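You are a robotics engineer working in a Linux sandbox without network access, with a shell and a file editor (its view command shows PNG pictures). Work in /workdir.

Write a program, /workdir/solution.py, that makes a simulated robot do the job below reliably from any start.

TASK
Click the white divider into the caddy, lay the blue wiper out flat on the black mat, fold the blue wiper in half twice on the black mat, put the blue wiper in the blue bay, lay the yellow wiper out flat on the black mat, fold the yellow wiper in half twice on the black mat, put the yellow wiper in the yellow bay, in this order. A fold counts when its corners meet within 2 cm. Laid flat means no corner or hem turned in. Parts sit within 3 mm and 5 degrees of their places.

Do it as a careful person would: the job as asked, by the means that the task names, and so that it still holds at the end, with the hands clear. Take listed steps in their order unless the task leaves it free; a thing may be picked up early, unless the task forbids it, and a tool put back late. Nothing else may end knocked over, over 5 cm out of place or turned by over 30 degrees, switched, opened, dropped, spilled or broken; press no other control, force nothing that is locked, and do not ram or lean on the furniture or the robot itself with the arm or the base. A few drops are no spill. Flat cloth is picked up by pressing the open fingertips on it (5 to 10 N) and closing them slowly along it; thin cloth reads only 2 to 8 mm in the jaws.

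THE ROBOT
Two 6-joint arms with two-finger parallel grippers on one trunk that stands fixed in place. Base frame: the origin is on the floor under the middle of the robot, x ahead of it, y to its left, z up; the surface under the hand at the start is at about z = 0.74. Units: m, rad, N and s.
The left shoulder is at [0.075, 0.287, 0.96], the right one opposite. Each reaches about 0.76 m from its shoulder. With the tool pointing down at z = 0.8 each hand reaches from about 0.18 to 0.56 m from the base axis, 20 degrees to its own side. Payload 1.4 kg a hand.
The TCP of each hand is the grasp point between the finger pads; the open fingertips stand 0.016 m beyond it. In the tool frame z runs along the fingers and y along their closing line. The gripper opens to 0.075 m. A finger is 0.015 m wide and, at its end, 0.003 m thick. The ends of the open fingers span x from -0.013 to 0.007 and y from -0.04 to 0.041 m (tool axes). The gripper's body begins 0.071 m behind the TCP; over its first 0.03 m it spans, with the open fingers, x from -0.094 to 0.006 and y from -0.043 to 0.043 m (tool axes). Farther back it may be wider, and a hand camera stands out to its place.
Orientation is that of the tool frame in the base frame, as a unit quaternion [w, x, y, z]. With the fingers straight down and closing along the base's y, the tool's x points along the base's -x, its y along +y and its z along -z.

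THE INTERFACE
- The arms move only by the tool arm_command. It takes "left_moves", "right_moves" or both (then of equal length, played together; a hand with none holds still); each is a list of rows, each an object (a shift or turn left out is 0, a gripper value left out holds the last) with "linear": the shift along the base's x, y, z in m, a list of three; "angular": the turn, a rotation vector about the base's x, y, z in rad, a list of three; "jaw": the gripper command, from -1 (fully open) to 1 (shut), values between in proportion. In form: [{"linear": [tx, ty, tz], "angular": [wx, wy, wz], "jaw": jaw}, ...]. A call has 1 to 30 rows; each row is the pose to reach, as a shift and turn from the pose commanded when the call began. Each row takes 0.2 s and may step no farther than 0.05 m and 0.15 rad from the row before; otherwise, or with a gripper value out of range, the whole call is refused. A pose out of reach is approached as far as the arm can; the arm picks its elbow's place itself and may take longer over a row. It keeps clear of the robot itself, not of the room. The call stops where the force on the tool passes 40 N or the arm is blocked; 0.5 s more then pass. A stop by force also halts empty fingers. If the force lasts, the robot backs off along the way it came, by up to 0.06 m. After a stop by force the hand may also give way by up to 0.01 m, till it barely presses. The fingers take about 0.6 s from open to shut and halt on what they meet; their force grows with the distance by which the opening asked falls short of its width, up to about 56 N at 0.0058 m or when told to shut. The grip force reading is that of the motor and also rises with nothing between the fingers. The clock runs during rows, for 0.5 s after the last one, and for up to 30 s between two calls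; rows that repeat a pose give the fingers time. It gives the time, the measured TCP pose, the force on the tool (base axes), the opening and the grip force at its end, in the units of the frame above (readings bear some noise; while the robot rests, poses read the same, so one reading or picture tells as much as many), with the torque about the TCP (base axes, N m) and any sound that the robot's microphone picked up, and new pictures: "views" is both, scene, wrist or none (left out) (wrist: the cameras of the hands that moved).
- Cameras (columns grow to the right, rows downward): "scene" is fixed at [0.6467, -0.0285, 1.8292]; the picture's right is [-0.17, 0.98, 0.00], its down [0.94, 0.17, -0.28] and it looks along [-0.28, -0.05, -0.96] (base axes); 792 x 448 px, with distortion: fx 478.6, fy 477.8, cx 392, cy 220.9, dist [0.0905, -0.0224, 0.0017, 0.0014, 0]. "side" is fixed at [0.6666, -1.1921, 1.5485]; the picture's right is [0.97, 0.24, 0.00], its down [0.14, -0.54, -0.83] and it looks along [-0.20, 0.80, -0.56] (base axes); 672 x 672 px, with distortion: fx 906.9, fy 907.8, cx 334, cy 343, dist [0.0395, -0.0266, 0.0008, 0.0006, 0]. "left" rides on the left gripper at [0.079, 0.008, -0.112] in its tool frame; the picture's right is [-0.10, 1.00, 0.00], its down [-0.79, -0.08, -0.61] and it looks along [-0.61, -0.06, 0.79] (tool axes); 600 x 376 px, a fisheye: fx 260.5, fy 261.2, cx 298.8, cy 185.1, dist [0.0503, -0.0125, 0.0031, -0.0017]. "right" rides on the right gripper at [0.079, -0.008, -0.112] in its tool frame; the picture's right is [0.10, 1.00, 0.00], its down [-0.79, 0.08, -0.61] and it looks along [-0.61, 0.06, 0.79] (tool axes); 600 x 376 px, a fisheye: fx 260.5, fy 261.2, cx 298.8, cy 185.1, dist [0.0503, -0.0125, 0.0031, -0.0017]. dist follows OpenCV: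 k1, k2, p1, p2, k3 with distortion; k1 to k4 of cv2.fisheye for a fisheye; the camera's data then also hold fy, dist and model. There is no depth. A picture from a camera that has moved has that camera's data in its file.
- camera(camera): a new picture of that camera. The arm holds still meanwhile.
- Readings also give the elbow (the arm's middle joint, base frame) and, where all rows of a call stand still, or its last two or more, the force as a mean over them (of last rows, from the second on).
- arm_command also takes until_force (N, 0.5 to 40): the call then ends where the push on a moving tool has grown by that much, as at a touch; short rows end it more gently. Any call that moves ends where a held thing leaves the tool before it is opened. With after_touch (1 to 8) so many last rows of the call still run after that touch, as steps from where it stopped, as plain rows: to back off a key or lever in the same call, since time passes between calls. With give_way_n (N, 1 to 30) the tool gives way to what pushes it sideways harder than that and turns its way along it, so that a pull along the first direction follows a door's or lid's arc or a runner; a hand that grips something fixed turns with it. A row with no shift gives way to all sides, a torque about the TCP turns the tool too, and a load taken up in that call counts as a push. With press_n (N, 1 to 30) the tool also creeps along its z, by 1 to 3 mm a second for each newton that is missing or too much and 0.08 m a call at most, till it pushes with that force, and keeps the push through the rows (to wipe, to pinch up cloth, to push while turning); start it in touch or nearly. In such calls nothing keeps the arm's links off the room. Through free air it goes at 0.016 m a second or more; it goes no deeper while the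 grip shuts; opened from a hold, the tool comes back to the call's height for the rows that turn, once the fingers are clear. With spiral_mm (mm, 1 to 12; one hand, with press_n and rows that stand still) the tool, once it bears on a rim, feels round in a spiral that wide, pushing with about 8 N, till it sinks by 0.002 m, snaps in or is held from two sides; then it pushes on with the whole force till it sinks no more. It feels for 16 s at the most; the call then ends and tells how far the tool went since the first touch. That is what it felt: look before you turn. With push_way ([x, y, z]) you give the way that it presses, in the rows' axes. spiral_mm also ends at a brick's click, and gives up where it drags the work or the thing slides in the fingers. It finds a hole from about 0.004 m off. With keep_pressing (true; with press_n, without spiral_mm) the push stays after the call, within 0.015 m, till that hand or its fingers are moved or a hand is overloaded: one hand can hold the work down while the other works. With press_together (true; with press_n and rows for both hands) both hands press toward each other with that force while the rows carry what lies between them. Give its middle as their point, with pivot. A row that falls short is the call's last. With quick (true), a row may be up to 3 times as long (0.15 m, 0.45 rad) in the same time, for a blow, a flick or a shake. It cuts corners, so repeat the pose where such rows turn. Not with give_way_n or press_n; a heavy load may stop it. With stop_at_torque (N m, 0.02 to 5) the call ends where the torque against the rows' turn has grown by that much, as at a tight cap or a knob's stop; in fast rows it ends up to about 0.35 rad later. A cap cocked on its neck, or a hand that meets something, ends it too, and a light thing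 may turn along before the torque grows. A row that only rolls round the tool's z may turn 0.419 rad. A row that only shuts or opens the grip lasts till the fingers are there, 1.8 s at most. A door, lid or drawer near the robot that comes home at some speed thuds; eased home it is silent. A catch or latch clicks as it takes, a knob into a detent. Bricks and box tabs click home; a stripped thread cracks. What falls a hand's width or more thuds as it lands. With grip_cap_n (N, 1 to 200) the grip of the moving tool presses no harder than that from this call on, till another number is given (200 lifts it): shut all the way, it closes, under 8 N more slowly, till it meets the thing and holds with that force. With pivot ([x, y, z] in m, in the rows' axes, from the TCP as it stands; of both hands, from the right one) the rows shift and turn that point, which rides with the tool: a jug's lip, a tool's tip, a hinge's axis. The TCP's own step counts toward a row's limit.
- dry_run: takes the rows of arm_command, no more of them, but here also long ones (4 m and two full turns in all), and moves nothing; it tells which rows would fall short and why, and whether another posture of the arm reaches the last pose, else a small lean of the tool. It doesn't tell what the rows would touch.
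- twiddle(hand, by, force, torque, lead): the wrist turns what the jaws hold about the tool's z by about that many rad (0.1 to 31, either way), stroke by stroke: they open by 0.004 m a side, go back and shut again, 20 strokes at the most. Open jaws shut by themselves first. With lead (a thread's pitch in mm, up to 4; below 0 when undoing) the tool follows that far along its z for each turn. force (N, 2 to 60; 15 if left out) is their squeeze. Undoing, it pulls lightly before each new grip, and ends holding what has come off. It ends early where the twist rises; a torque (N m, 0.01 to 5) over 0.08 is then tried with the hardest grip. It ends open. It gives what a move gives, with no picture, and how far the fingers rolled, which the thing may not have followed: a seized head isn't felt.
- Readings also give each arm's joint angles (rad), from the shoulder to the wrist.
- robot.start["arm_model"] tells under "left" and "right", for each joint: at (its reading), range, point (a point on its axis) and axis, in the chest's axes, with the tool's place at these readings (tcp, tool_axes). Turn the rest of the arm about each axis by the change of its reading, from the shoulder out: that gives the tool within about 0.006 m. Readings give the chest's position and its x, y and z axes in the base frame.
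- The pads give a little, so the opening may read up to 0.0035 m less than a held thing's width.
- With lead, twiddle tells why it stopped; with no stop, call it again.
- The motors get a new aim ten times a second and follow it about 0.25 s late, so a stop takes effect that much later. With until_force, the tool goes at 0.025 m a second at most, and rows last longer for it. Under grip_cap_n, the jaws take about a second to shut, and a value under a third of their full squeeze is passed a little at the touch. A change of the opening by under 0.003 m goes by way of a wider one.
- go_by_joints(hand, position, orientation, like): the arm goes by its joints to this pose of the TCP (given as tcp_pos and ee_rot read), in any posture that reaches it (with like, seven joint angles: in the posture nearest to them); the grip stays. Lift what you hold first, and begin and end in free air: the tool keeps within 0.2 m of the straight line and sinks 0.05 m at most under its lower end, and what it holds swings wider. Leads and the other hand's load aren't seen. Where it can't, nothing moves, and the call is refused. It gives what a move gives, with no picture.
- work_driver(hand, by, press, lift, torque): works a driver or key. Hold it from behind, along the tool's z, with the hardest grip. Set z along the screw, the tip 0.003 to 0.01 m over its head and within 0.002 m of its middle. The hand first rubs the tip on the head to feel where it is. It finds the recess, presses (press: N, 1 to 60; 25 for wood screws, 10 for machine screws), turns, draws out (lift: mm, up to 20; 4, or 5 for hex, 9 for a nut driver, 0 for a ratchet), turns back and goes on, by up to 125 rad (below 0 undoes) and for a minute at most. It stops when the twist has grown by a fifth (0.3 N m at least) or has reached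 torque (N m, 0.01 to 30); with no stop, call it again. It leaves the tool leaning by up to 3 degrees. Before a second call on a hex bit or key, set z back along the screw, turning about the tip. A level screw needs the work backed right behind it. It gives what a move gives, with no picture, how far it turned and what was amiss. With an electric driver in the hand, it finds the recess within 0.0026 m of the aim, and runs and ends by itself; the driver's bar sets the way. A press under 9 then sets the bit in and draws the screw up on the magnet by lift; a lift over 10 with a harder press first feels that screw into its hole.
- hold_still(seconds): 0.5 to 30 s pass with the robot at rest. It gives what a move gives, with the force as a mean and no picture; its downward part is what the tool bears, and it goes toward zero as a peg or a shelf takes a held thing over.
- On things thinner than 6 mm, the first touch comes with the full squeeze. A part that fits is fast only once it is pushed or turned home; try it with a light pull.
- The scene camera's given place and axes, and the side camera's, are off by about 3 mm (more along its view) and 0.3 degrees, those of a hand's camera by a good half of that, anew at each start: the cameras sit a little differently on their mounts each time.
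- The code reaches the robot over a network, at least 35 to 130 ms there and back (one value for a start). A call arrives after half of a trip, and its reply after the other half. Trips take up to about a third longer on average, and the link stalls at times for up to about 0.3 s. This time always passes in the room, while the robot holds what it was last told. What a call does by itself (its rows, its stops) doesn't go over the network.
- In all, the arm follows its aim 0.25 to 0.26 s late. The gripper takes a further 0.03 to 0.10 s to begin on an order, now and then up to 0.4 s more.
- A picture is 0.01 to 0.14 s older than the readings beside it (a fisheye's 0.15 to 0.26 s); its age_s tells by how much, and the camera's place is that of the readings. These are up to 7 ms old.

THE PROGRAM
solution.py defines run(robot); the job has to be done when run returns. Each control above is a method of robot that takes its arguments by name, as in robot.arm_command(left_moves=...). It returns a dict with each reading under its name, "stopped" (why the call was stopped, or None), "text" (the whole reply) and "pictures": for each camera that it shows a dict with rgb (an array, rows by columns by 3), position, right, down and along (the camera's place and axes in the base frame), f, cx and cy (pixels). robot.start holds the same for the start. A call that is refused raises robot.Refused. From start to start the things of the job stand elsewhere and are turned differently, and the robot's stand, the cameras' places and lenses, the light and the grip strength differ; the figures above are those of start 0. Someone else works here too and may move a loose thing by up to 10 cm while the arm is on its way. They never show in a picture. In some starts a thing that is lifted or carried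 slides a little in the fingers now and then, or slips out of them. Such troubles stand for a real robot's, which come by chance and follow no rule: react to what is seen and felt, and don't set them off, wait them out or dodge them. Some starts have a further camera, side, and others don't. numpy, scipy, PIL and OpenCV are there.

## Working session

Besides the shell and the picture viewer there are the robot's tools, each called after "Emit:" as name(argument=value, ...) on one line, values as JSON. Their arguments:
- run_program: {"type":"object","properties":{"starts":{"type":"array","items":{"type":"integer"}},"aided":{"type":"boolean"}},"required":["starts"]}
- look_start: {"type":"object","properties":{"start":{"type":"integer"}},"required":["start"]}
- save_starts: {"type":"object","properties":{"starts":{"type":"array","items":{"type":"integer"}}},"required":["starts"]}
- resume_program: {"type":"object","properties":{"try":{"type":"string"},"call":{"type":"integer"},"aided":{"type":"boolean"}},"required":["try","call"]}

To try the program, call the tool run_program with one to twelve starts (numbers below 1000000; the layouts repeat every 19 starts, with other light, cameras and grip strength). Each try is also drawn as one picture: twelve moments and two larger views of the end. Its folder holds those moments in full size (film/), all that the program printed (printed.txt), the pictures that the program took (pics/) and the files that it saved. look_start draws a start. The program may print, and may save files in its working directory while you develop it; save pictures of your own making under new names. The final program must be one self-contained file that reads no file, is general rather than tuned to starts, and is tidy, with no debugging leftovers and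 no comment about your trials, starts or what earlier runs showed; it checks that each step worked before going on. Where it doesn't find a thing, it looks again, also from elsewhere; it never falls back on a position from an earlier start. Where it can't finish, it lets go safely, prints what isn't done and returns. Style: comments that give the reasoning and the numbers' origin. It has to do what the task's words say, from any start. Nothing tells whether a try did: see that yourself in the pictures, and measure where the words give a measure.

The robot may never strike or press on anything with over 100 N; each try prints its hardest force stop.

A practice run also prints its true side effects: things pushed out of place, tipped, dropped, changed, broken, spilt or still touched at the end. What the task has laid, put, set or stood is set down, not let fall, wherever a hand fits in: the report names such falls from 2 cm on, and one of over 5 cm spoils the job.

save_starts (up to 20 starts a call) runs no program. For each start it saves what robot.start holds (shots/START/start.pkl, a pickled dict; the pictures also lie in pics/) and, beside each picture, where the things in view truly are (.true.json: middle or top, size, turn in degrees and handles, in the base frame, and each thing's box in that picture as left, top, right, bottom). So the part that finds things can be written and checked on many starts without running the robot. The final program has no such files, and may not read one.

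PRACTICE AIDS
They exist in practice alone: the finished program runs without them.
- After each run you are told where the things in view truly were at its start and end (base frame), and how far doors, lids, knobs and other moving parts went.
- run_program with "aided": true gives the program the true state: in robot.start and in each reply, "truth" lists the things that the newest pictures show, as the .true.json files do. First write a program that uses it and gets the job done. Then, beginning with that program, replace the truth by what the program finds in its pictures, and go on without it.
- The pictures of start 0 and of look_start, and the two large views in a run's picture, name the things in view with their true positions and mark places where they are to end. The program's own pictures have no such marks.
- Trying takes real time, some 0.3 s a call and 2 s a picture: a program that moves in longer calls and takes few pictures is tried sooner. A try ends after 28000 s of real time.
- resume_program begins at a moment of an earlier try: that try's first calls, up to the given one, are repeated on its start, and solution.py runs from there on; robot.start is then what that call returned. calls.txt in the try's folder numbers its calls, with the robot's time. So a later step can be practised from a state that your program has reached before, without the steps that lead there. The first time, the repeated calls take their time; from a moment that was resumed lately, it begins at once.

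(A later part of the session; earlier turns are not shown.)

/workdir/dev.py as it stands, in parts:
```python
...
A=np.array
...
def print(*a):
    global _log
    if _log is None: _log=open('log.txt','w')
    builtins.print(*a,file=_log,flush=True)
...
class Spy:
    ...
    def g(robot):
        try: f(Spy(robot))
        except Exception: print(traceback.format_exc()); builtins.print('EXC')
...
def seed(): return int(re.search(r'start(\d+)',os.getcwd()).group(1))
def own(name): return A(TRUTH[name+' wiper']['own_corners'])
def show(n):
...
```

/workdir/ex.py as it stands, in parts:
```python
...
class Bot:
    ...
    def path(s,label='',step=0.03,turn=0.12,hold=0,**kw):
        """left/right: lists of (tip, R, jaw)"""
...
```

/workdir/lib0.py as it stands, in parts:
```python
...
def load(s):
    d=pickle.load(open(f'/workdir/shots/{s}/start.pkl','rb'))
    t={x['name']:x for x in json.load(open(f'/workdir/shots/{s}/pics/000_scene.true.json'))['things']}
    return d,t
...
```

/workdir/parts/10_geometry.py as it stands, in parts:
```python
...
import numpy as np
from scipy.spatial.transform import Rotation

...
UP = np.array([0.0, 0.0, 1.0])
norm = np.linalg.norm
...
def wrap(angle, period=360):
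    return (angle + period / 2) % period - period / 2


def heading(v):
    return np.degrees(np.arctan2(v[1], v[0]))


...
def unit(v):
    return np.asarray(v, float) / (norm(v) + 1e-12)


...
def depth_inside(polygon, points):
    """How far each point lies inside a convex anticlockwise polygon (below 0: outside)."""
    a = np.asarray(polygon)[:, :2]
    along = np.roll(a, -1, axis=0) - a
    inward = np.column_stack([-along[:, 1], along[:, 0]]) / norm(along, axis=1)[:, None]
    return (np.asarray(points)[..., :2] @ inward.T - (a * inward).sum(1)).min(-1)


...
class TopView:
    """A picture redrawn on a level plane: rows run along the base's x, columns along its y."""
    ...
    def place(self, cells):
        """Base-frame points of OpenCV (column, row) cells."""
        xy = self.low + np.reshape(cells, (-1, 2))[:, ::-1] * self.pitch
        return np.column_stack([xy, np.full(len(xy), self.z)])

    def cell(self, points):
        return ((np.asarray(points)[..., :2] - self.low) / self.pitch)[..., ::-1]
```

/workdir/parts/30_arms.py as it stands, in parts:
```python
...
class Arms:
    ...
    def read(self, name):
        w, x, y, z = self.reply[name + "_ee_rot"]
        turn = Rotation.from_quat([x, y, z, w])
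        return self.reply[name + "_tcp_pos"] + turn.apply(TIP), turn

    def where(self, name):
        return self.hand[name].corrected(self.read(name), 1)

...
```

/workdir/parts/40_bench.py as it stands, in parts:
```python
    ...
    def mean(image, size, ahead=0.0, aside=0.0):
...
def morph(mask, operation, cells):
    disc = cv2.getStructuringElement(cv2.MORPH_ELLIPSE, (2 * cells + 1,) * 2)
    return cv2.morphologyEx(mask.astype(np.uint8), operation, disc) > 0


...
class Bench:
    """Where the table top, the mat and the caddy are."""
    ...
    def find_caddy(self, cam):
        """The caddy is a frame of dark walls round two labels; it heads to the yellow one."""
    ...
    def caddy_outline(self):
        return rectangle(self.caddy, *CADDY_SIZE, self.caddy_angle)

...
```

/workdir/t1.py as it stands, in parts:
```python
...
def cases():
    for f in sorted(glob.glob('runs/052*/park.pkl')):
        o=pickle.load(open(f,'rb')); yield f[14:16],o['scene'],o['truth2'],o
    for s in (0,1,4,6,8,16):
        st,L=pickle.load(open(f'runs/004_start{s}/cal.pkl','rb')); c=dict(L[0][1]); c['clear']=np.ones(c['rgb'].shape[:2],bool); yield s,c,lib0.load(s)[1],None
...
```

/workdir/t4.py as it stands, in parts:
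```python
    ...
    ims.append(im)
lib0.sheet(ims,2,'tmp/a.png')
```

```bash
cd /workdir && cat parts/50_divider.py; cat solution.py; cat t1.py | head -40; ls runs | tail -30; ls runs/009_start2; cat runs/009_start2/*.py 2>/dev/null | head -60
```

```text
# ----------------------------------------------------------------------------------------------
# The divider: a 3 mm plate on two feet, with a grip bar on the middle of its upper edge.
# ----------------------------------------------------------------------------------------------

PLATE_HEIGHT, BAR_HEIGHT, FOOT_OFFSET = 0.054, 0.062, 0.055


def whiteness(rgb):
    """Higher on the divider, even in the hand's shadow, than on the table or the mat."""
    red, green, blue = np.moveaxis(np.log(rgb + 15), -1, 0)
    return green + 2 * np.minimum(red - green, 0.05) - 2 * np.maximum(np.abs(red - blue) - 0.3, 0)


def find_bar(cam, bench, ruled_out=()):
    """The top of the standing divider's 80 by 14 mm bar and its heading, or None."""
    def streak(view):
        white = whiteness(view.rgb)
        free = morph(view.seen, cv2.MORPH_ERODE, round(0.012 / view.pitch))
        free &= ~morph(coloured(view.rgb), cv2.MORPH_DILATE, round(0.006 / view.pitch))
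        free &= depth_inside(bench.table, view.points) > 0.04
        free &= depth_inside(bench.caddy_outline(), view.points) < 0  # its lettering would match
        for place in ruled_out:
            free &= norm(view.points - place, axis=-1) > 0.04

        def score(mean):
            sides = [mean(white, (0.018, 0.003), ahead, 0.004 * side)
                     - mean(white, (0.018, 0.005), ahead, 0.012 * side)
                     for ahead in (-0.029, -0.01, 0.01, 0.029) for side in (1, -1)]
            ends = [sum(mean(white, (0.01, 0.003), 0.033 * end, 0.004 * side)
                        - mean(white, (0.008, 0.003), 0.044 * end, 0.005 * side)
                        for side in (1, -1)) / 2 for end in (1, -1)]
            return free * np.maximum(sides + 2 * ends, 0).prod(0) ** (1 / 12)
        return score

    view = TopView(cam, BENCH_LOW, BENCH_HIGH, TABLE_Z + BAR_HEIGHT - 0.001, 0.003)
    top, angle, _ = seek(view, streak(view), range(-90, 90, 9))
    view = TopView(cam, top - 0.07, top + 0.07, top[2], 0.001)
    top, angle, contrast = seek(view, streak(view), angle + np.arange(-7, 7.1))
    print("TEST bar", top, angle, contrast)
    return (top, angle) if contrast > 0.2 else None


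def find_plate(cam, middle, angle, reach=0.012, least=0.27):
    """The middle of the divider's lower edge and its heading, from a guess at both, or None.

    The rear foot lies straight under the hand's camera, out of the hand's shadow. It tells the
    place along the plate; the plate's upper edge above it tells the place across, and the turn.
    """
    foot = middle - toward(angle) * FOOT_OFFSET
    low, high = (TopView(cam, foot - reach - 0.025, foot + reach + 0.025, foot[2] + z, 0.0004)
                 for z in (0.002, PLATE_HEIGHT))
    white, light = whiteness(low.rgb), np.log(high.rgb[..., 0] + 15)

    def score(mean):
        lugs = [mean(white, (0.004, 0.005), 0.0055 * end, 0.009 * side)
                - mean(white, (0.004, 0.005), 0.0105 * end, 0.009 * side)
                for end in (1, -1) for side in (1, -1)]
        ridge = [mean(light, (0.016, 0.003), ahead) - mean(light, (0.016, 0.002), ahead, aside)
                 for ahead in (-0.008, 0.008) for aside in (-0.003, 0.003)]
        near = norm((low.points - foot)[..., :2], axis=-1) < reach
        return near * np.maximum(lugs + ridge, 0).prod(0) ** (1 / 8)

    foot, angle, contrast = seek(low, score, angle + np.arange(-6, 6.1, 1))
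    print("TEST plate", (at(foot + toward(angle) * FOOT_OFFSET, middle[2]) - middle) * 1e3, angle, contrast)
    return (at(foot + toward(angle) * FOOT_OFFSET, middle[2]), angle) if contrast > least else None


class DividerStep:
    """The right hand stands the divider between the ribs in the middle of the caddy's sides."""

    GRIP_DEPTH = 0.028  # the pads still cover the 16 mm bar after it has slid by a centimetre
    CARRY_HEIGHT = 0.056  # 20 mm over the caddy's rim
    GAP = 0.036

    def __init__(self, work):
        self.work, self.arms, self.bench = work, work.arms, work.bench
        self.hand = work.arms.hand["right"]
        self.ruled_out = []
        self.in_hand = self.level = None

    def run(self):
        for _ in range(6):
            try:
                self.pick_up(*self.locate())
                self.seat()
                self.let_go()
                return self.check()
            except Trouble as trouble:
                print(f"Divider: {trouble}; starting over.")
                self.put_aside()
        raise Trouble("the divider is not clicked in")

    def locate(self):
        """The middle of the divider's foot and its heading, as seen from close above."""
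        self.bench.find_caddy(self.work.overview())
        for cam in self.work.viewpoints("right"):
            found = find_bar(cam, self.bench, self.ruled_out)
            if found:
                break
        top, angle = need(found, "it is nowhere to be seen standing")
        bearing = self.hand.bearing(top)
        found = at(top, self.bench.ground(top)), bearing + wrap(angle - bearing, 180)
        self.ruled_out = self.ruled_out[-1:] + [top]
        for height in (0.05, 0.012):
            over = self.hand.pose(found[0] + (BAR_HEIGHT + height) * UP, found[1])
            need(self.arms.travel({"right": over}, gap=self.GAP, views="wrist"), "out of reach")
            found = need(find_plate(self.arms.look("right"), *found, 0.018), "it is not there")
        self.ruled_out = []
        return found

    def pick_up(self, foot, angle):
        arms, grip = self.arms, foot + (BAR_HEIGHT - self.GRIP_DEPTH) * UP
        turn = self.hand.pose(grip + self.CARRY_HEIGHT * UP, angle)[1]
        need(arms.move({"right": (grip, turn)}, speed=0.05, rest=1), "the hand was blocked")
        arms.stay(["right"], [0.025, 0.016, 0, 0, 0], views="wrist")
        need(0.01 < arms.gap("right") < 0.017, "the fingers missed its bar")
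        cam = arms.look("right")
        foot, angle = find_plate(cam, foot, angle) or (foot, angle)
        tip, turn = cam["hand"]
        self.in_hand = turn.inv().apply(foot - tip)
        self.level = tool(0, yaw_and_tilt(turn)[1])
        arms.move({"right": (tip + self.CARRY_HEIGHT * UP, turn)}, speed=0.08, views="wrist")
        self.see_held(arms.look("right"))

    def held_foot(self, pose=None):
        tip, turn = pose or self.arms.where("right")
        return tip + turn.apply(self.in_hand)

    def pose_for(self, foot, angle):
        turn = Rotation.from_euler("z", angle, degrees=True) * self.level
        return foot - turn.apply(self.in_hand), turn

    def see_held(self, cam):
        """Where the held divider's foot is. Askew by 5 degrees, it would show 4 mm aside."""
        need(self.arms.gap("right") > 0.01, "it slipped out")
        held, angle = self.held_foot(cam["hand"]), yaw_and_tilt(cam["hand"][1])[0]
        foot, _ = need(find_plate(cam, held, angle, least=0.15), "it has slid in the fingers")
        slid = (foot - held) @ toward(angle)  # the pads leave it no play across
        need(abs(slid) < 0.005, "it has slid in the fingers")
        return held + slid * toward(angle)

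    def seat(self):
        """Line it up by the caddy's own edges, feel for both slots, and press it home."""
        arms, bench = self.arms, self.bench
        goal = at(bench.caddy, CADDY_RIM_Z + 0.014)
        angle = max((wrap(bench.caddy_angle + s) for s in (90, -90)),
                    key=lambda a: self.hand.posture(*self.pose_for(goal, a))[0] - a / 1000)
        high = self.pose_for(at(goal, TABLE_Z + self.CARRY_HEIGHT), angle)
        for _ in range(3):
            need(arms.move({"right": high}, speed=0.1, views="wrist"), "the way was blocked")
            for looks_left in range(5, -1, -1):
                cam = arms.look("right", bench.caddy_landmarks)
                need(cam["located"], "the caddy is not where it was")
                miss = goal - self.see_held(cam)
                if norm(miss[:2]) < 0.001 or not looks_left:
                    break
                tip, turn = arms.commanded["right"]
                arms.glide({"right": (tip + miss, high[1] * cam["hand"][1].inv() * turn)},
                           views="wrist")
            if self.press_home():
                return
        raise Trouble("it does not go into the slots")

    def press_home(self):
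        arms, heard = self.arms, ""
        for rows, options in ((7, dict(press_n=4)), (10, dict(press_n=15, spiral_mm=5))):
            arms.stay(["right"], [None] * rows, **options)
            heard += arms.heard()
        if self.held_foot()[2] > CADDY_FLOOR_Z + 0.012 and not heard:
            return False  # still on the rim, where a harder push would only skew it
        arms.stay(["right"], [None] * 8, press_n=20)
        print("TEST depth", self.held_foot()[2] - CADDY_FLOOR_Z, heard, arms.heard())
        return "snap" in heard + arms.heard() or self.held_foot()[2] < CADDY_FLOOR_Z + 0.001

    def let_go(self):
        """Take the push off first, or the hand would drop as its fingers open."""
        tip, turn = self.arms.commanded["right"]
        self.arms.play({"right": [(tip + 0.003 * UP, turn, gap)
                                  for gap in (None, None, 0.02, 0.04, 0.04)]})
        self.arms.rise(["right"], 0.045, speed=0.08, views="wrist")
        self.in_hand = None

    def check(self):
        cam = self.arms.look("right", self.bench.caddy_landmarks)
        angle = yaw_and_tilt(self.arms.where("right")[1])[0]
        foot, angle = need(find_plate(cam, self.bench.caddy, angle), "it is not in its slots")
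        need(norm(foot - self.bench.caddy) < 0.005
             and abs(wrap(angle - self.bench.caddy_angle - 90, 180)) < 5, "it sits askew")

    def put_aside(self):
        """Stand a divider that is still in the hand on the mat, where nothing is in its way."""
        arms = self.arms
        if self.in_hand is not None and arms.gap("right") > 0.01:
            spot = at(mix(self.bench.mat, self.hand.base, 0.2), MAT_Z)
            arms.rise(["right"], TABLE_Z + 0.08 - self.held_foot()[2], speed=0.08, rest=1)
            arms.move({"right": [self.pose_for(spot + z * UP, 0) for z in (0.08, 0.025)]},
                      speed=0.08)
            arms.stay(["right"], [None] * 15, press_n=5)  # this also rights it in the fingers
        if arms.gap("right") < 0.02:
            self.let_go()


import sys; sys.path.insert(0,'/workdir')
from dev import *
@guard
def run(robot):
    a,m=true_arms(robot); name='blue'; h='right'; bay=A(TRUTH['blue bay']['top']); c=A([0.445,-0.06,0.752])
    if runno()==57:
        P={h:(c,tool(-45))}; d_down(a,P,0.07,3); z=a.where(h)[0][2]
        a.move({h:(at(c+[-0.03,-0.05,0],z),tool(45))},speed=0.04,press_n=3); a.rise([h],0.07,views='wrist'); spread(name,'turned'); sideat(a,c); show(name)
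        pin=at(TRUTH['blue wiper']['centre'],0.745)+[0,-0.07+0.03,0]; yaw=d_plough(a,h,pin,-90,0.045,F=8,hold=0.008,yaw=0)
    else:
        pin=at(c,0.745)+[-0.07+0.03,0,0]; yaw=d_plough(a,h,pin,180,0.045,F=8,hold=0.008,yaw=-90)
    spread(name,'gripped'); d_tow(a,name,bay,pin,yaw)
from dev import *
from builtins import print
import lib0,sys
def cases():
    for f in sorted(glob.glob('runs/052*/park.pkl')):
        o=pickle.load(open(f,'rb')); yield f[14:16],o['scene'],o['truth2'],o
    for s in (0,1,4,6,8,16):
        st,L=pickle.load(open(f'runs/004_start{s}/cal.pkl','rb')); c=dict(L[0][1]); c['clear']=np.ones(c['rgb'].shape[:2],bool); yield s,c,lib0.load(s)[1],None
if __name__=='__main__':
  for s,c,T,o in cases():
    t0=time.time(); b=Bench(c); b.find_caddy(c); p,an,v=b.find_divider(c)
    e=b.mat-T['black mat']['top']; v0=TopView(c,b.mat-0.15,b.mat+0.15,MAT_Z,0.005).rgb.reshape(-1,3).mean(0)
    print(s,'mat',(e[:2]*1e3).round(1),'%.1f'%b.mat_angle,'caddy',((b.caddy-T['wiper caddy']['centre']-e)[:2]*1e3).round(1),'%.1f'%b.caddy_angle,'div',((p-T['white divider']['centre']-e)[:2]*1e3).round(1),'%.0f %.2f'%(wrap(an-T['white divider']['yaw'],180),v),len(b.fixed_edges),v0.round(),'%.1fs'%(time.time()-t0))
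049_start2
050_start2
051_start2
052_start19
052_start20
052_start21
052_start22
052_start23
052_start24
052_start25
052_start26
052_start27
052_start28
052_start29
052_start30
053_start19
053_start29
054_start19
054_start29
055_start29
055_start31
055_start32
055_start33
055_start34
055_start35
055_start36
055_start37
056_start2
057_start2
058_start2
calls.txt
film
film.png
log.txt
pics
printed.txt
s001.png
s002.png
s003.png
s004.png
s005.png
s006.png
s007.png
s008.png
s009.png
solution.py
import sys; sys.path.insert(0,'/workdir')
from dev import *
@guard
def run(robot):
    a,m=true_arms(robot); c=d_park(a); name='blue'; gap=0.045; L_='left'
    C=own(name); dg=d_inward(c,name,C[2])
    e=A([m[0]-0.03,m[1]-0.06,0.765]); turn=wrap(110-dg)
    yaw=d_yaw(a,L_,[(C[2],0),(e,turn)],[wrap(dg+k) for k in range(0,360,15)]); p=d_spot(C[2],dg,yaw,gap)
    d_pinch(a,{L_:(p,yaw)},gap); a.rise([L_],0.025)
    a.move({L_:d_line(a,L_,p+.025*UP,e,yaw,yaw+turn)},speed=0.1); a.move({L_:a.hand[L_].pose(at(e,0.746),yaw+turn)})
    a.stay([L_],[None]*3+[0.02,0.04,0.06],press_n=3); a.rise([L_],0.08); c=d_park(a); snap(c,name,'dragged')
    C=own(name); G={}
    W=0.195;L=0.26; x1=m[0]+0.08; yc=m[1]-0.04
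    for h,i,fin in(('left',3,-135),('right',2,135)):
        dg=d_inward(c,name,C[i]); yaw=wrap(dg-fin); print(h,dg,yaw); G[h]=(at(d_spot(C[i],dg,yaw,gap),0.744),yaw)
    d_pinch(a,G,gap,pics=True); a.rise(HANDS,0.05)
    def seq(*ws): return {h:[a.hand[h].pose(A([x,yc+SIDE[h]*W/2,z]),0,t) for x,z,t in ws] for h in HANDS}
    a.move(seq((0.42,0.9,0),(0.4,1.06,30)),speed=0.1,rest=4,views='wrist'); show(name); a.settle(HANDS); [save(a.look(h)['rgb']) for h in HANDS]
    a.move(seq((x1-L-0.05,1.03,25)),speed=0.1,rest=4)
    a.move(seq((x1-L,0.743+L-.03,15),(x1-L/2,0.743+L/2-.03,10),(x1-0.03,0.755,0),(x1,0.747,0)),speed=0.1,views='scene'); snap(a.picture('scene'),name)
    a.stay(HANDS,[None]*3+[0.02,0.04,0.055],press_n=3); a.rise(HANDS,0.08); c=d_park(a); snap(c,name,'laid')
```

View /workdir/start0/pics/000_scene.png

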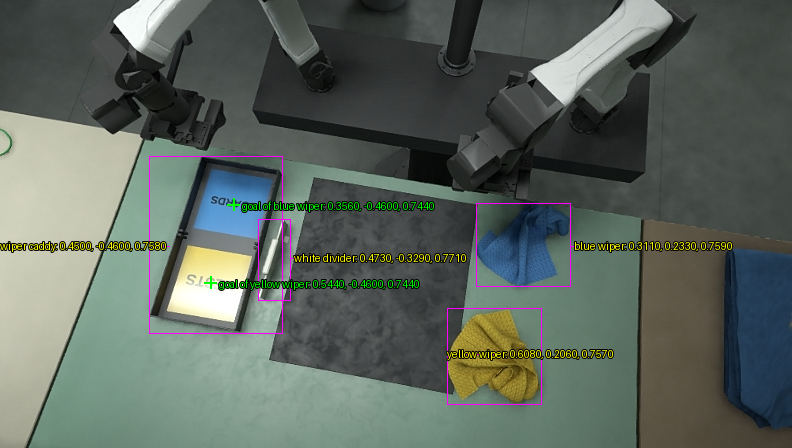

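```bash
cd /workdir && cat > t5.py <<'E'
from dev import *
from builtins import print
from t1 import cases
ims=[]
for s,c,T,o in cases():
    m=A(T['black mat']['top'])
    v=TopView(c,m[:2]+[-0.27,0.05],m[:2]+[0.36,0.52],0.748,0.0015); im=np.clip(v.rgb,0,255).astype(np.uint8)
    for n in('blue','yellow'):
        for i,p in enumerate(A(T[n+' wiper']['own_corners'])):
            q=tuple(np.round(v.cell(p)).astype(int)); cv2.circle(im,q,2,(255,0,0),-1); cv2.putText(im,str(i),q,0,0.45,(255,255,255),1)
    for r in(0.49,0.6):
        cv2.circle(im,tuple(np.round(v.cell(A([0.06,0.3,0]))).astype(int)),int(r/0.0015),(255,255,255),1)
    cv2.putText(im,str(s),(3,14),0,0.5,(255,255,255),1); ims.append(im[:420,:313])
    if s==0: print(T['yellow wiper']); print(T['blue wiper'])
cv2.imwrite('tmp/a.png',np.vstack([np.hstack(ims[i:i+6]) for i in(0,6,12)])[:,:,::-1])
E
python3 t5.py
```

```text
{'name': 'yellow wiper', 'centre': [0.608, 0.206, 0.757], 'corners': [[0.64, 0.289, 0.741], [0.486, 0.208, 0.741], [0.576, 0.099, 0.744], [0.692, 0.13, 0.741]], 'top_z': 0.798, 'own_corners': [[0.574, 0.253, 0.741], [0.655, 0.202, 0.741], [0.692, 0.13, 0.741], [0.486, 0.208, 0.741]], 'lies_open': 0.33, 'box': [447, 308, 541, 404]}
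{'name': 'blue wiper', 'centre': [0.311, 0.233, 0.759], 'corners': [[0.251, 0.325, 0.741], [0.232, 0.234, 0.741], [0.375, 0.124, 0.742], [0.39, 0.306, 0.743]], 'top_z': 0.806, 'own_corners': [[0.251, 0.325, 0.741], [0.273, 0.221, 0.741], [0.31, 0.146, 0.741], [0.39, 0.306, 0.743]], 'lies_open': 0.31, 'box': [476, 203, 570, 286]}
```

View /workdir/tmp/a.png

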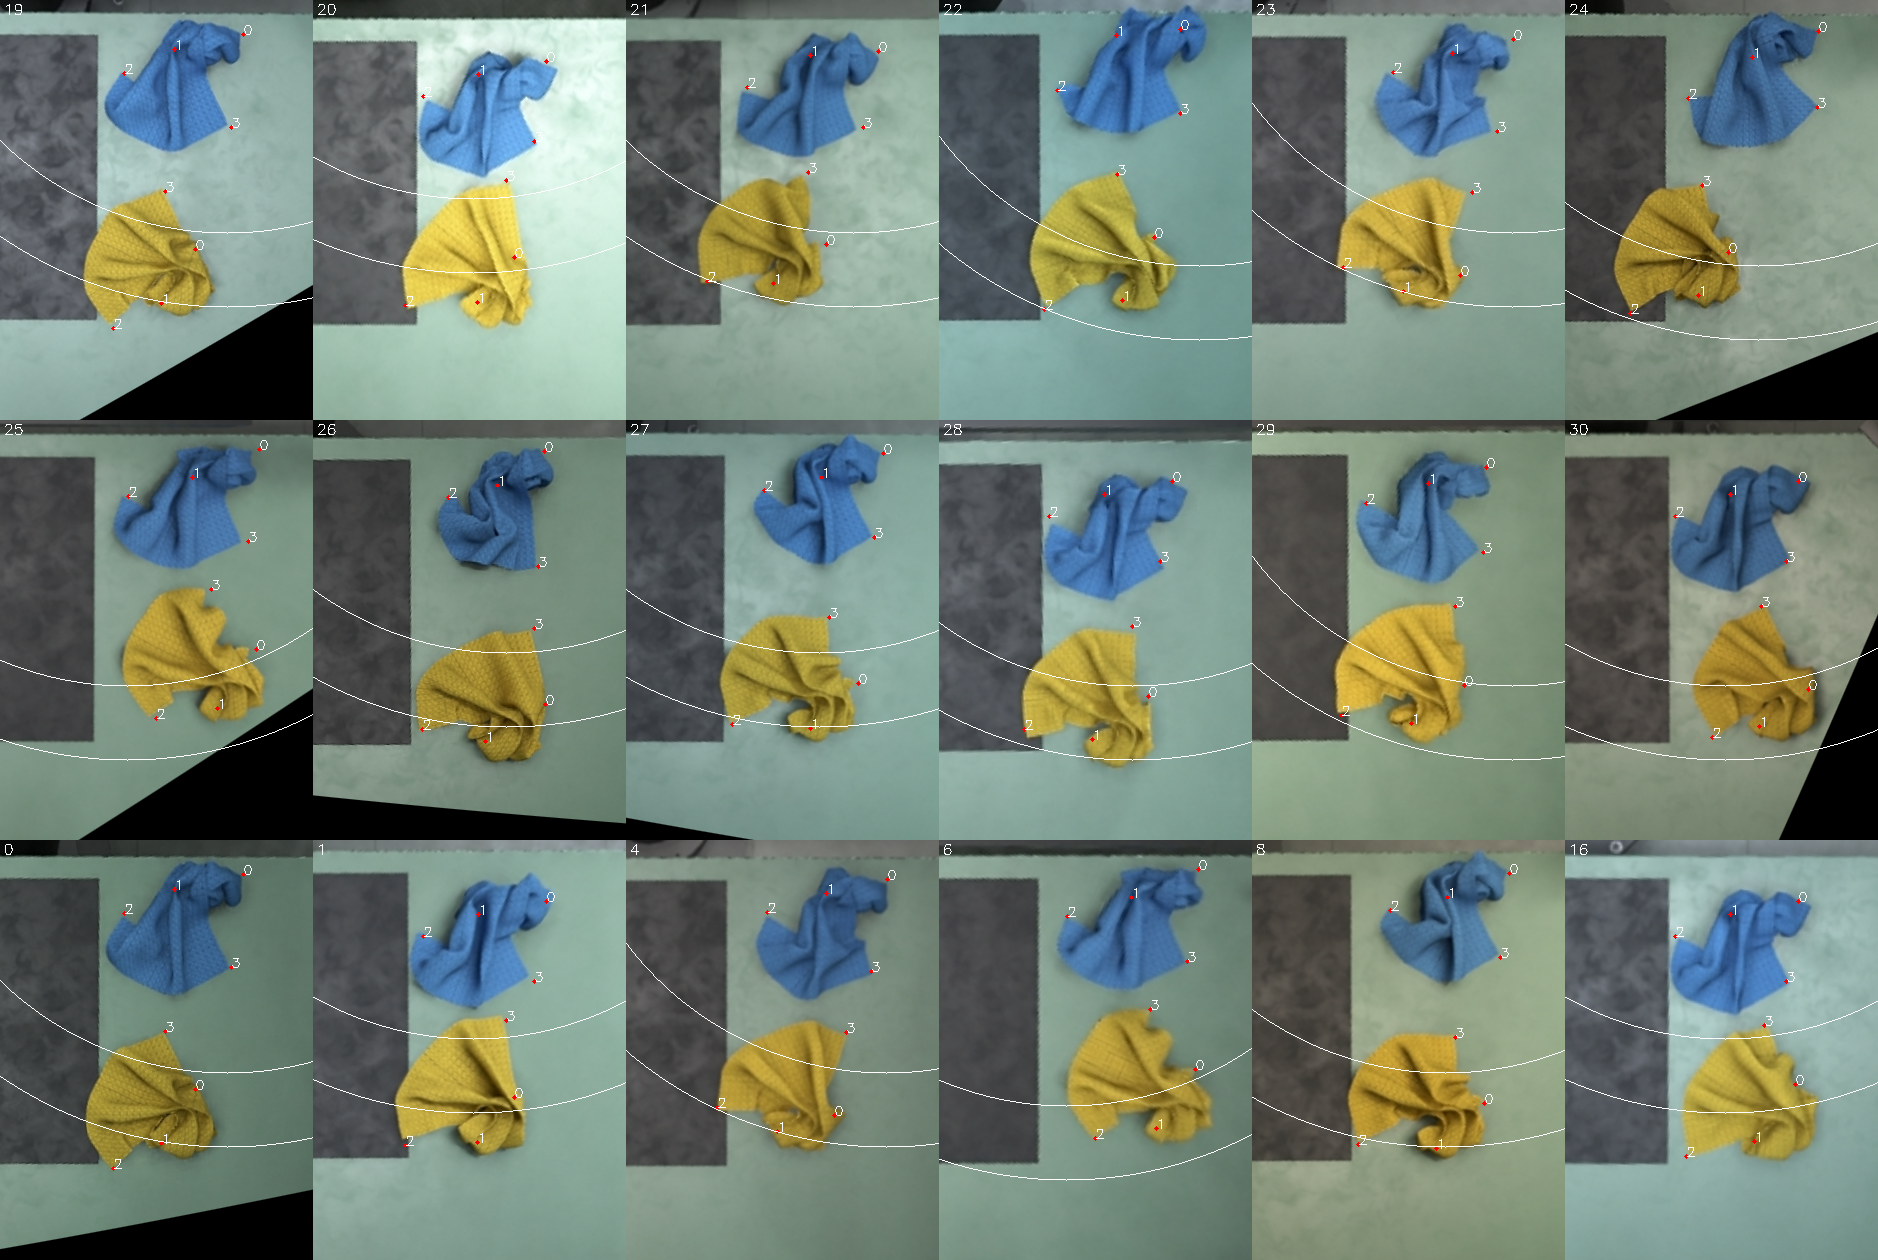

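```bash
cd /workdir && cat > parts/60_outline.py <<'E'
# ----------------------------------------------------------------------------------------------
# Seeing a wiper: a square of stiffish cloth, known by its colour and read by its outline.
# ----------------------------------------------------------------------------------------------

WIPER_SIDE, PLY = 0.285, 0.0025


def cloth_mask(rgb, colour):
    """Blue cloth has about 0.45 of this measure, yellow -0.65, the table and the mat 0."""
    red, _, blue = np.moveaxis(rgb, -1, 0)
    blueness = (blue - red) / (blue + red + 20)
    return blueness > 0.25 if colour == "blue" else blueness < -0.38


class Corner:
    """A corner of an outline, with the directions in which its two edges leave it."""

    def __init__(self, points, index):
        # The edges are read from 6 to 24 mm off the corner, where the lens has not rounded them.
        edges = [points[(index + s * np.arange(3, 13)) % len(points)] for s in (1, -1)]
        self.ahead, self.back = (unit(np.polyfit(np.arange(10), e, 1)[0]) for e in edges)
        self.index, self.tip = index, points[index]
        self.angle = (heading(self.back) - heading(self.ahead)) % 360
        normals = np.cross(UP, [self.ahead, self.back])
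        offsets = [(e - self.tip) @ n for e, n in zip(edges, normals)]
        beyond = np.linalg.lstsq(normals, np.mean(offsets, 1), rcond=0.2)[0]
        self.tip = self.tip + beyond
        # A corner of the cloth itself is square and pointed; the end of a pleat is round.
        self.doubt = (((self.angle - 90) / 22) ** 2 + (max(norm(beyond) - 0.002, 0) / 0.003) ** 2
                      + (np.std(offsets, 1).max() / 0.0008) ** 2)


class Outline:
    """What shows of a wiper from above."""

    STEP = 0.002

    def __init__(self, view, mask):
        self.view, self.mask = view, mask
        self.share = mask.sum() * (view.pitch / WIPER_SIDE) ** 2  # 1 when it lies flat
        self.middle = view.points[mask].mean(0)
        contours, _ = cv2.findContours(mask.astype(np.uint8), cv2.RETR_EXTERNAL,
                                       cv2.CHAIN_APPROX_NONE)
        ring = gaussian_filter1d(view.place(max(contours, key=len)), 1.5, axis=0, mode="wrap")
        way = np.cumsum(norm(ring - np.roll(ring, 1, axis=0), axis=1))
        self.points = np.column_stack([np.interp(np.arange(0, way[-1], self.STEP), way, axis,
                                                 period=way[-1]) for axis in ring.T])
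        ahead, back = (np.roll(self.points, s, axis=0) - self.points for s in (-8, 8))
        self.bend = wrap(heading(ahead.T) - heading(-back.T))  # anticlockwise: above 0 if convex
        peaks = (self.bend == maximum_filter1d(self.bend, 15, mode="wrap")) & (self.bend > 35)
        self.corners = [Corner(self.points, index) for index in np.flatnonzero(peaks)]

    @classmethod
    def find(cls, cam, bench, colour):
        """The largest patch of the colour that lies on the table and not in the caddy, or None."""
        view = TopView(cam, bench.table.min(0) - 0.08, bench.table.max(0) + 0.03, MAT_Z + PLY, 0.001)
        mask = cloth_mask(cv2.GaussianBlur(view.rgb, (0, 0), 1), colour) & view.seen
        mask &= depth_inside(bench.caddy_outline(), view.points) < 0
        count, labels = cv2.connectedComponents(morph(mask, cv2.MORPH_OPEN, 2).astype(np.uint8))
        areas = np.bincount(labels.ravel()) * view.pitch ** 2
        for label in sorted(range(1, count), key=lambda label: -areas[label]):
            patch = labels == label
            if areas[label] < 0.08 * WIPER_SIDE ** 2:
                break
            if depth_inside(bench.table, view.points[patch].mean(0)) > 0.01:
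                return cls(view, binary_fill_holes(patch))
        return None

    def hems(self):
        """(doubt, corner, next corner) for stretches that may be a whole hem, likeliest first."""
        found = []
        for first, second in itertools.permutations(self.corners, 2):
            steps = (second.index - first.index) % len(self.points)
            short = WIPER_SIDE - steps * self.STEP  # waves take up some of its length
            if -0.03 < short < 0.15:
                bend = np.roll(self.bend, -first.index)[10:steps - 9]
                kinks = (min(bend.min(), 0) / 30) ** 2 + (max(bend.max(), 0) / 60) ** 2
                found.append((first.doubt + second.doubt + kinks + (short / 0.06) ** 2,
                              first, second))
        return sorted(found, key=lambda hem: hem[0])


E
sed -i 's/^from scipy.spatial.transform import Rotation/from scipy.ndimage import binary_fill_holes, gaussian_filter1d, maximum_filter1d\nfrom scipy.spatial.transform import Rotation/' parts/10_geometry.py
cat > t6.py <<'E'
from dev import *
from builtins import print
from t1 import cases
if not os.path.exists('tmp/cases.pkl'):
    L=[]
    for s,c,T,o in cases():
        b=Bench(c); g=TopView(c,b.mat-0.14,b.mat+0.14,MAT_Z,0.005).rgb.reshape(-1,3); g=g[g.min(1)>0.7*g.max(1)]; c=dict(c,rgb=c['rgb']*np.float32(g.mean()/g.mean(0))); b=Bench(c); b.find_caddy(c); L.append((s,c,T,b))
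    pickle.dump(L,open('tmp/cases.pkl','wb'))
for s,c,T,b in pickle.load(open('tmp/cases.pkl','rb')):
    e=b.mat-T['black mat']['top']; o=str(s)
    for n in('blue','yellow'):
        t0=time.time(); w=Outline.find(c,b,n); C=A(T[n+' wiper']['own_corners'])+e; H=w.hems(); o+=' | %.2f'%w.share
        def nm(k): d=norm((C-k.tip)[:,:2],axis=1); return '%d(%.0f;%.1f)'%(d.argmin(),d.min()*1e3,k.doubt)
        for d,p,q in H[:2]: o+=' %.1f:%s%s'%(d,nm(p),nm(q))
    print(o,'%.1fs'%(time.time()-t0))
E
python3 t6.py
```

```text
19 | 0.29 1.9:2(8;1.5)3(2;0.1) 10.2:0(5;0.8)2(8;1.5) | 0.30 0.4:3(7;0.0)2(4;0.1) 5.5:1(41;2.9)3(7;0.0) 0.4s
20 | 0.27 1.6:2(4;0.3)3(8;0.1) 6.9:2(4;0.3)3(99;2.9) | 0.32 0.8:3(9;0.2)2(5;0.3) 3.4:1(59;0.5)3(9;0.2) 0.3s
21 | 0.27 2.0:2(4;0.5)3(5;0.2) 5.3:0(44;0.4)2(4;0.5) | 0.29 4.7:3(5;0.9)2(3;0.2) 9.3:1(36;2.3)3(5;0.9) 0.3s
22 | 0.29 4.3:2(3;2.7)3(3;0.1) 8.9:0(31;0.6)2(3;2.7) | 0.32 0.8:3(5;0.2)2(4;0.4) 10.2:2(4;0.4)0(53;1.4) 0.3s
23 | 0.27 1.0:2(4;0.1)3(2;0.1) 7.7:3(2;0.1)1(42;1.4) | 0.28 1.1:3(7;0.2)2(7;0.3) 5.5:2(7;0.3)0(16;1.2) 0.3s
24 | 0.30 0.8:2(4;0.1)3(2;0.1) 4.9:0(5;0.0)2(4;0.1) | 0.29 0.7:3(7;0.1)2(4;0.1) 9.5:2(4;0.1)0(17;2.5) 0.3s
25 | 0.29 0.7:2(3;0.2)3(4;0.1) 8.4:3(4;0.1)1(40;2.6) | 0.31 1.1:3(8;0.7)2(6;0.1) 11.1:3(8;0.7)2(34;8.7) 0.3s
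26 | 0.24 3.3:2(13;1.4)3(3;0.1) 9.2:3(3;0.1)1(56;2.2) | 0.32 1.0:3(6;0.1)2(3;0.1) 3.0:1(31;1.3)3(6;0.1) 0.3s
27 | 0.25 1.5:2(3;0.5)3(2;0.1) 3.3:2(30;1.8)3(2;0.1) | 0.29 0.9:3(8;0.3)2(3;0.2) 8.7:1(28;1.6)3(8;0.3) 0.3s
28 | 0.28 1.1:2(2;0.1)3(2;0.1) 7.7:2(2;0.1)3(91;4.1) | 0.31 0.6:3(5;0.1)2(4;0.3) 5.0:1(17;3.2)3(5;0.1) 0.3s
29 | 0.28 1.6:2(2;0.9)3(3;0.4) 9.5:3(3;0.4)1(50;2.4) | 0.32 1.1:3(7;0.1)2(5;0.8) 4.7:1(37;1.9)3(7;0.1) 0.3s
30 | 0.29 1.0:2(1;0.2)3(2;0.2) 8.3:0(12;0.3)2(1;0.2) | 0.28 1.0:3(4;0.1)2(5;0.0) 7.7:1(36;3.8)3(4;0.1) 0.3s
0 | 0.30 2.2:2(7;1.6)3(1;0.4) 10.9:3(1;0.4)0(4;1.8) | 0.30 0.5:3(6;0.1)2(3;0.0) 4.5:1(42;1.9)3(6;0.1) 0.4s
1 | 0.29 0.7:2(3;0.1)3(5;0.1) 8.0:3(5;0.1)0(37;0.4) | 0.32 0.4:3(6;0.1)2(6;0.1) 3.3:1(73;0.4)3(6;0.1) 0.3s
4 | 0.26 1.2:2(3;0.3)3(2;0.1) 7.5:3(2;0.1)1(42;1.3) | 0.28 1.5:3(7;0.2)2(2;0.9) 6.4:1(19;1.8)3(7;0.2) 0.2s
6 | 0.29 1.1:2(2;0.3)3(4;0.2) 4.9:3(4;0.2)1(42;0.9) | 0.31 2.8:3(11;2.3)2(8;0.2) 10.1:2(8;0.2)1(76;1.4) 0.3s
8 | 0.26 2.0:2(2;0.8)3(2;0.3) 8.3:3(2;0.3)0(52;0.5) | 0.29 0.8:3(7;0.3)2(5;0.1) 7.9:1(26;1.2)3(7;0.3) 0.3s
16 | 0.28 1.1:2(4;0.2)3(3;0.1) 8.4:0(15;0.0)2(4;0.2) | 0.33 0.9:3(6;0.2)2(6;0.1) 9.4:1(23;4.1)0(34;0.6) 0.2s
```

```bash
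cd /workdir && cat > t7.py <<'E'
from dev import *
from builtins import print
E={}; ims=[]
for s,c,T,b in pickle.load(open('tmp/cases.pkl','rb')):
    e=b.mat-T['black mat']['top']
    for n in('blue','yellow'):
        w=Outline.find(c,b,n); C=A(T[n+' wiper']['own_corners'])+e
        for k in w.hems()[0][1:]:
            i=norm((C-k.tip)[:,:2],axis=1).argmin(); d=unit(k.ahead+k.back); x=k.tip-C[i]; E.setdefault((n,i),[]).append([x[0],x[1],x@d,x@np.cross(UP,d)])
            if len(ims)<24:
                v=TopView(c,k.tip-0.03,k.tip+0.03,k.tip[2],0.00025); im=np.clip(v.rgb,0,255).astype(np.uint8)
                for p in w.points: cv2.circle(im,tuple(np.round(v.cell(p)).astype(int)),1,(0,0,0),-1)
                cv2.circle(im,tuple(np.round(v.cell(C[i])).astype(int)),3,(255,0,0),-1); cv2.circle(im,tuple(np.round(v.cell(k.tip)).astype(int)),3,(255,255,255),-1); ims.append(im)
for k in E: print(k,(np.mean(E[k],0)*1e3).round(1),(np.std(E[k],0)*1e3).round(1))
cv2.imwrite('tmp/a.png',np.vstack([np.hstack(ims[i:i+8]) for i in(0,8,16)])[:,:,::-1])
E
python3 t7.py
```

```text
('blue', np.int64(2)) [ 2.2  0.3  1.9 -0.6] [3.3 2.6 3.3 2.8]
('blue', np.int64(3)) [-0.6 -2.6  2.7  0.3] [1.3 1.8 1.8 1.3]
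('yellow', np.int64(3)) [ 4.7 -4.1  6.4 -0.3] [1.2 2.5 1.3 2. ]
('yellow', np.int64(2)) [-4.   1.1  4.3  0.8] [1.5 2.3 1.4 1.8]Traceback (most recent call last):
  File "/workdir/t7.py", line 15, in <module>
    cv2.imwrite('tmp/a.png',np.vstack([np.hstack(ims[i:i+8]) for i in(0,8,16)])[:,:,::-1])
                                       ~~~~~~~~~^^^^^^^^^^^^
    return _nx.concatenate(arrs, 1, dtype=dtype, casting=casting)
           ~~~~~~~~~~~~~~~^^^^^^^^^^^^^^^^^^^^^^^^^^^^^^^^^^^^^^^
ValueError: all the input array dimensions except for the concatenation axis must match exactly, but along dimension 0, the array at index 0 has size 241 and the array at index 4 has size 240
```

View /workdir/tmp/a.png

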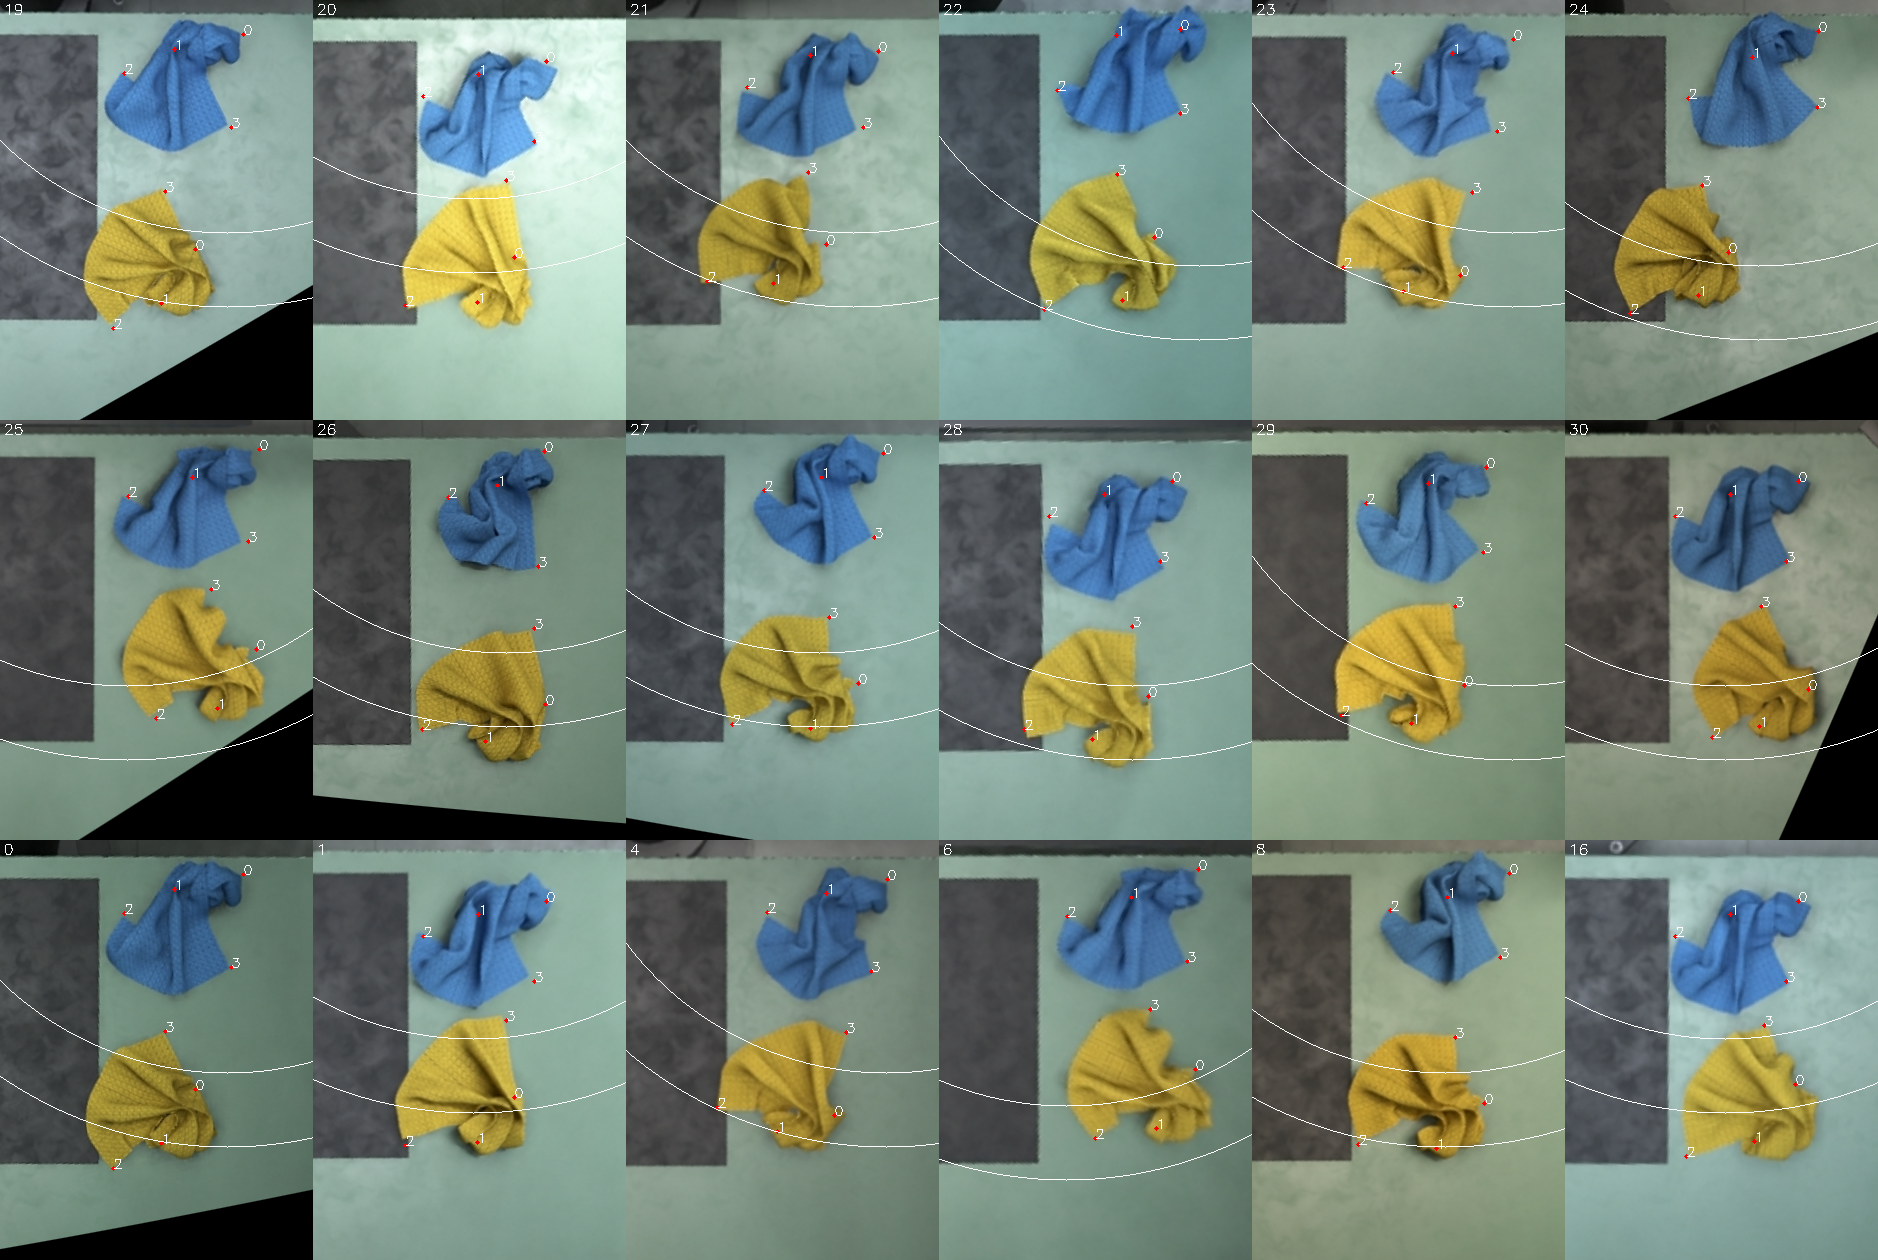

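```bash
cd /workdir && python3 - <<'E'
p='parts/60_outline.py'; s=open(p).read()
a=s.index('def cloth_mask'); b=s.index('class Corner')
s=s[:a]+'''def cloth_mask(view, colour):
    """Where a top view shows the colour, with the border halfway through the lens's blur."""
    red, _, blue = np.moveaxis(cv2.GaussianBlur(view.rgb, (0, 0), 1), -1, 0)
    # Blue cloth has about 0.45 of the ratio below, yellow 0.65, the table and the mat 0.
    tint, least = (blue - red, 0.25) if colour == "blue" else (red - blue, 0.38)
    rough, blur = tint / (blue + red + 20) > least, round(0.003 / view.pitch)
    border = morph(rough, cv2.MORPH_GRADIENT, blur)
    full = cv2.dilate(tint, np.ones((3 * blur + 1,) * 2))
    return np.where(border, tint > 0.45 * full, rough) & view.seen


'''+s[b:]
s=s.replace('''        mask = cloth_mask(cv2.GaussianBlur(view.rgb, (0, 0), 1), colour) & view.seen
        mask &= depth_inside(bench.caddy_outline(), view.points) < 0
''','''        mask = cloth_mask(view, colour) & (depth_inside(bench.caddy_outline(), view.points) < 0)
''').replace("np.ones((3 * blur + 1,) * 2)","np.ones((2 * blur + 5,) * 2)")
open(p,'w').write(s)
E
sed -i 's/ims.append(im)/ims.append(im[:240,:240])/' t7.py; python3 t7.py && python3 t6.py | cut -c1-130
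```

```text
('blue', np.int64(2)) [-0.9 -1.  -1.6 -0.6] [3.1 3.  3.2 2.7]
('blue', np.int64(3)) [ 0.1  0.5 -0.5 -0. ] [1.3 1.7 1.6 1.3]
('yellow', np.int64(3)) [ 1.7 -1.6  2.4 -0.2] [0.9 1.9 1.2 1.7]
('yellow', np.int64(2)) [-0.6 -0.5  0.4  0.7] [1.4 1.7 1.4 1.7]
19 | 0.31 1.8:2(5;1.5)3(2;0.1) 9.5:3(2;0.1)1(39;3.2) | 0.32 0.5:3(3;0.1)2(1;0.2) 6.0:1(43;3.5)3(3;0.1) 0.4s
20 | 0.29 1.7:2(5;0.5)3(5;0.1) 6.1:2(5;0.5)3(99;2.2) | 0.35 1.3:3(6;0.3)2(4;0.8) 3.5:1(63;0.8)3(6;0.3) 0.3s
21 | 0.29 2.1:2(2;0.6)3(2;0.2) 5.8:0(45;0.4)2(2;0.6) | 0.31 5.3:3(1;1.3)2(2;0.5) 10.6:1(39;2.0)3(1;1.3) 0.3s
22 | 0.31 3.4:2(5;2.1)3(3;0.3) 9.4:0(56;4.8)1(43;0.7) | 0.35 0.9:3(1;0.4)2(1;0.5) 8.5:1(21;1.2)0(4;3.0) 0.3s
23 | 0.29 1.5:2(1;0.4)3(2;0.3) 7.9:3(2;0.3)1(44;1.2) | 0.31 1.2:3(3;0.2)2(3;0.6) 5.3:1(22;1.8)3(3;0.2) 0.3s
24 | 0.31 1.1:2(1;0.6)3(1;0.1) 6.0:0(2;0.1)2(1;0.6) | 0.31 0.9:3(3;0.1)2(1;0.4) 11.1:2(1;0.4)0(19;2.9) 0.3s
25 | 0.30 0.6:2(1;0.1)3(2;0.2) 7.7:3(2;0.2)1(43;1.9) | 0.34 1.0:3(4;0.6)2(4;0.2) 9.2:1(21;0.4)0(8;3.6) 0.3s
26 | 0.25 3.1:2(14;1.4)3(1;0.2) 11.1:3(1;0.2)1(57;4.1) | 0.34 0.9:3(2;0.1)2(0;0.1) 4.0:1(32;1.7)3(2;0.1) 0.3s
27 | 0.27 1.2:2(1;0.4)3(3;0.1) 3.8:2(31;2.4)3(3;0.1) | 0.32 1.2:3(4;0.3)2(1;0.6) 7.9:1(30;1.5)3(4;0.3) 0.2s
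28 | 0.30 1.3:2(2;0.3)3(3;0.2) 7.0:2(2;0.3)3(92;3.7) | 0.33 1.0:3(2;0.3)2(2;0.6) 3.3:1(19;1.0)3(2;0.3) 0.3s
29 | 0.30 1.9:2(5;1.0)3(2;0.7) 9.4:3(2;0.7)1(53;2.4) | 0.35 1.9:3(3;0.4)2(1;1.3) 5.3:1(40;2.3)3(3;0.4) 0.3s
30 | 0.31 1.2:2(2;0.5)3(1;0.2) 8.5:0(15;0.4)2(2;0.5) | 0.31 1.0:3(1;0.2)2(2;0.1) 8.1:1(38;3.7)3(1;0.2) 0.3s
0 | 0.31 2.5:2(5;2.1)3(2;0.2) 11.1:3(2;0.2)0(1;1.9) | 0.32 0.6:3(2;0.2)2(1;0.1) 5.0:1(43;2.5)3(2;0.2) 0.3s
1 | 0.31 0.9:2(3;0.4)3(2;0.1) 8.7:3(2;0.1)0(40;0.5) | 0.34 0.7:3(2;0.2)2(2;0.3) 3.1:1(77;0.4)3(2;0.2) 0.3s
4 | 0.29 1.1:2(1;0.2)3(1;0.2) 7.4:3(1;0.2)1(43;1.2) | 0.31 2.0:3(3;0.1)2(2;1.5) 6.0:1(21;1.8)3(3;0.1) 0.2s
6 | 0.31 1.3:2(2;0.5)3(1;0.4) 5.5:3(1;0.4)1(45;1.0) | 0.34 2.1:3(7;1.7)2(5;0.3) 10.2:1(20;1.8)0(9;3.9) 0.3s
8 | 0.27 1.8:2(3;0.6)3(2;0.6) 3.7:2(31;2.0)3(2;0.6) | 0.31 0.9:3(3;0.3)2(1;0.3) 8.1:1(28;1.4)3(3;0.3) 0.3s
16 | 0.30 1.4:2(1;0.5)3(2;0.2) 8.3:2(1;0.5)3(97;4.5) | 0.35 0.9:3(3;0.3)2(2;0.2) 10.2:1(26;5.7)0(35;0.5) 0.3s
```

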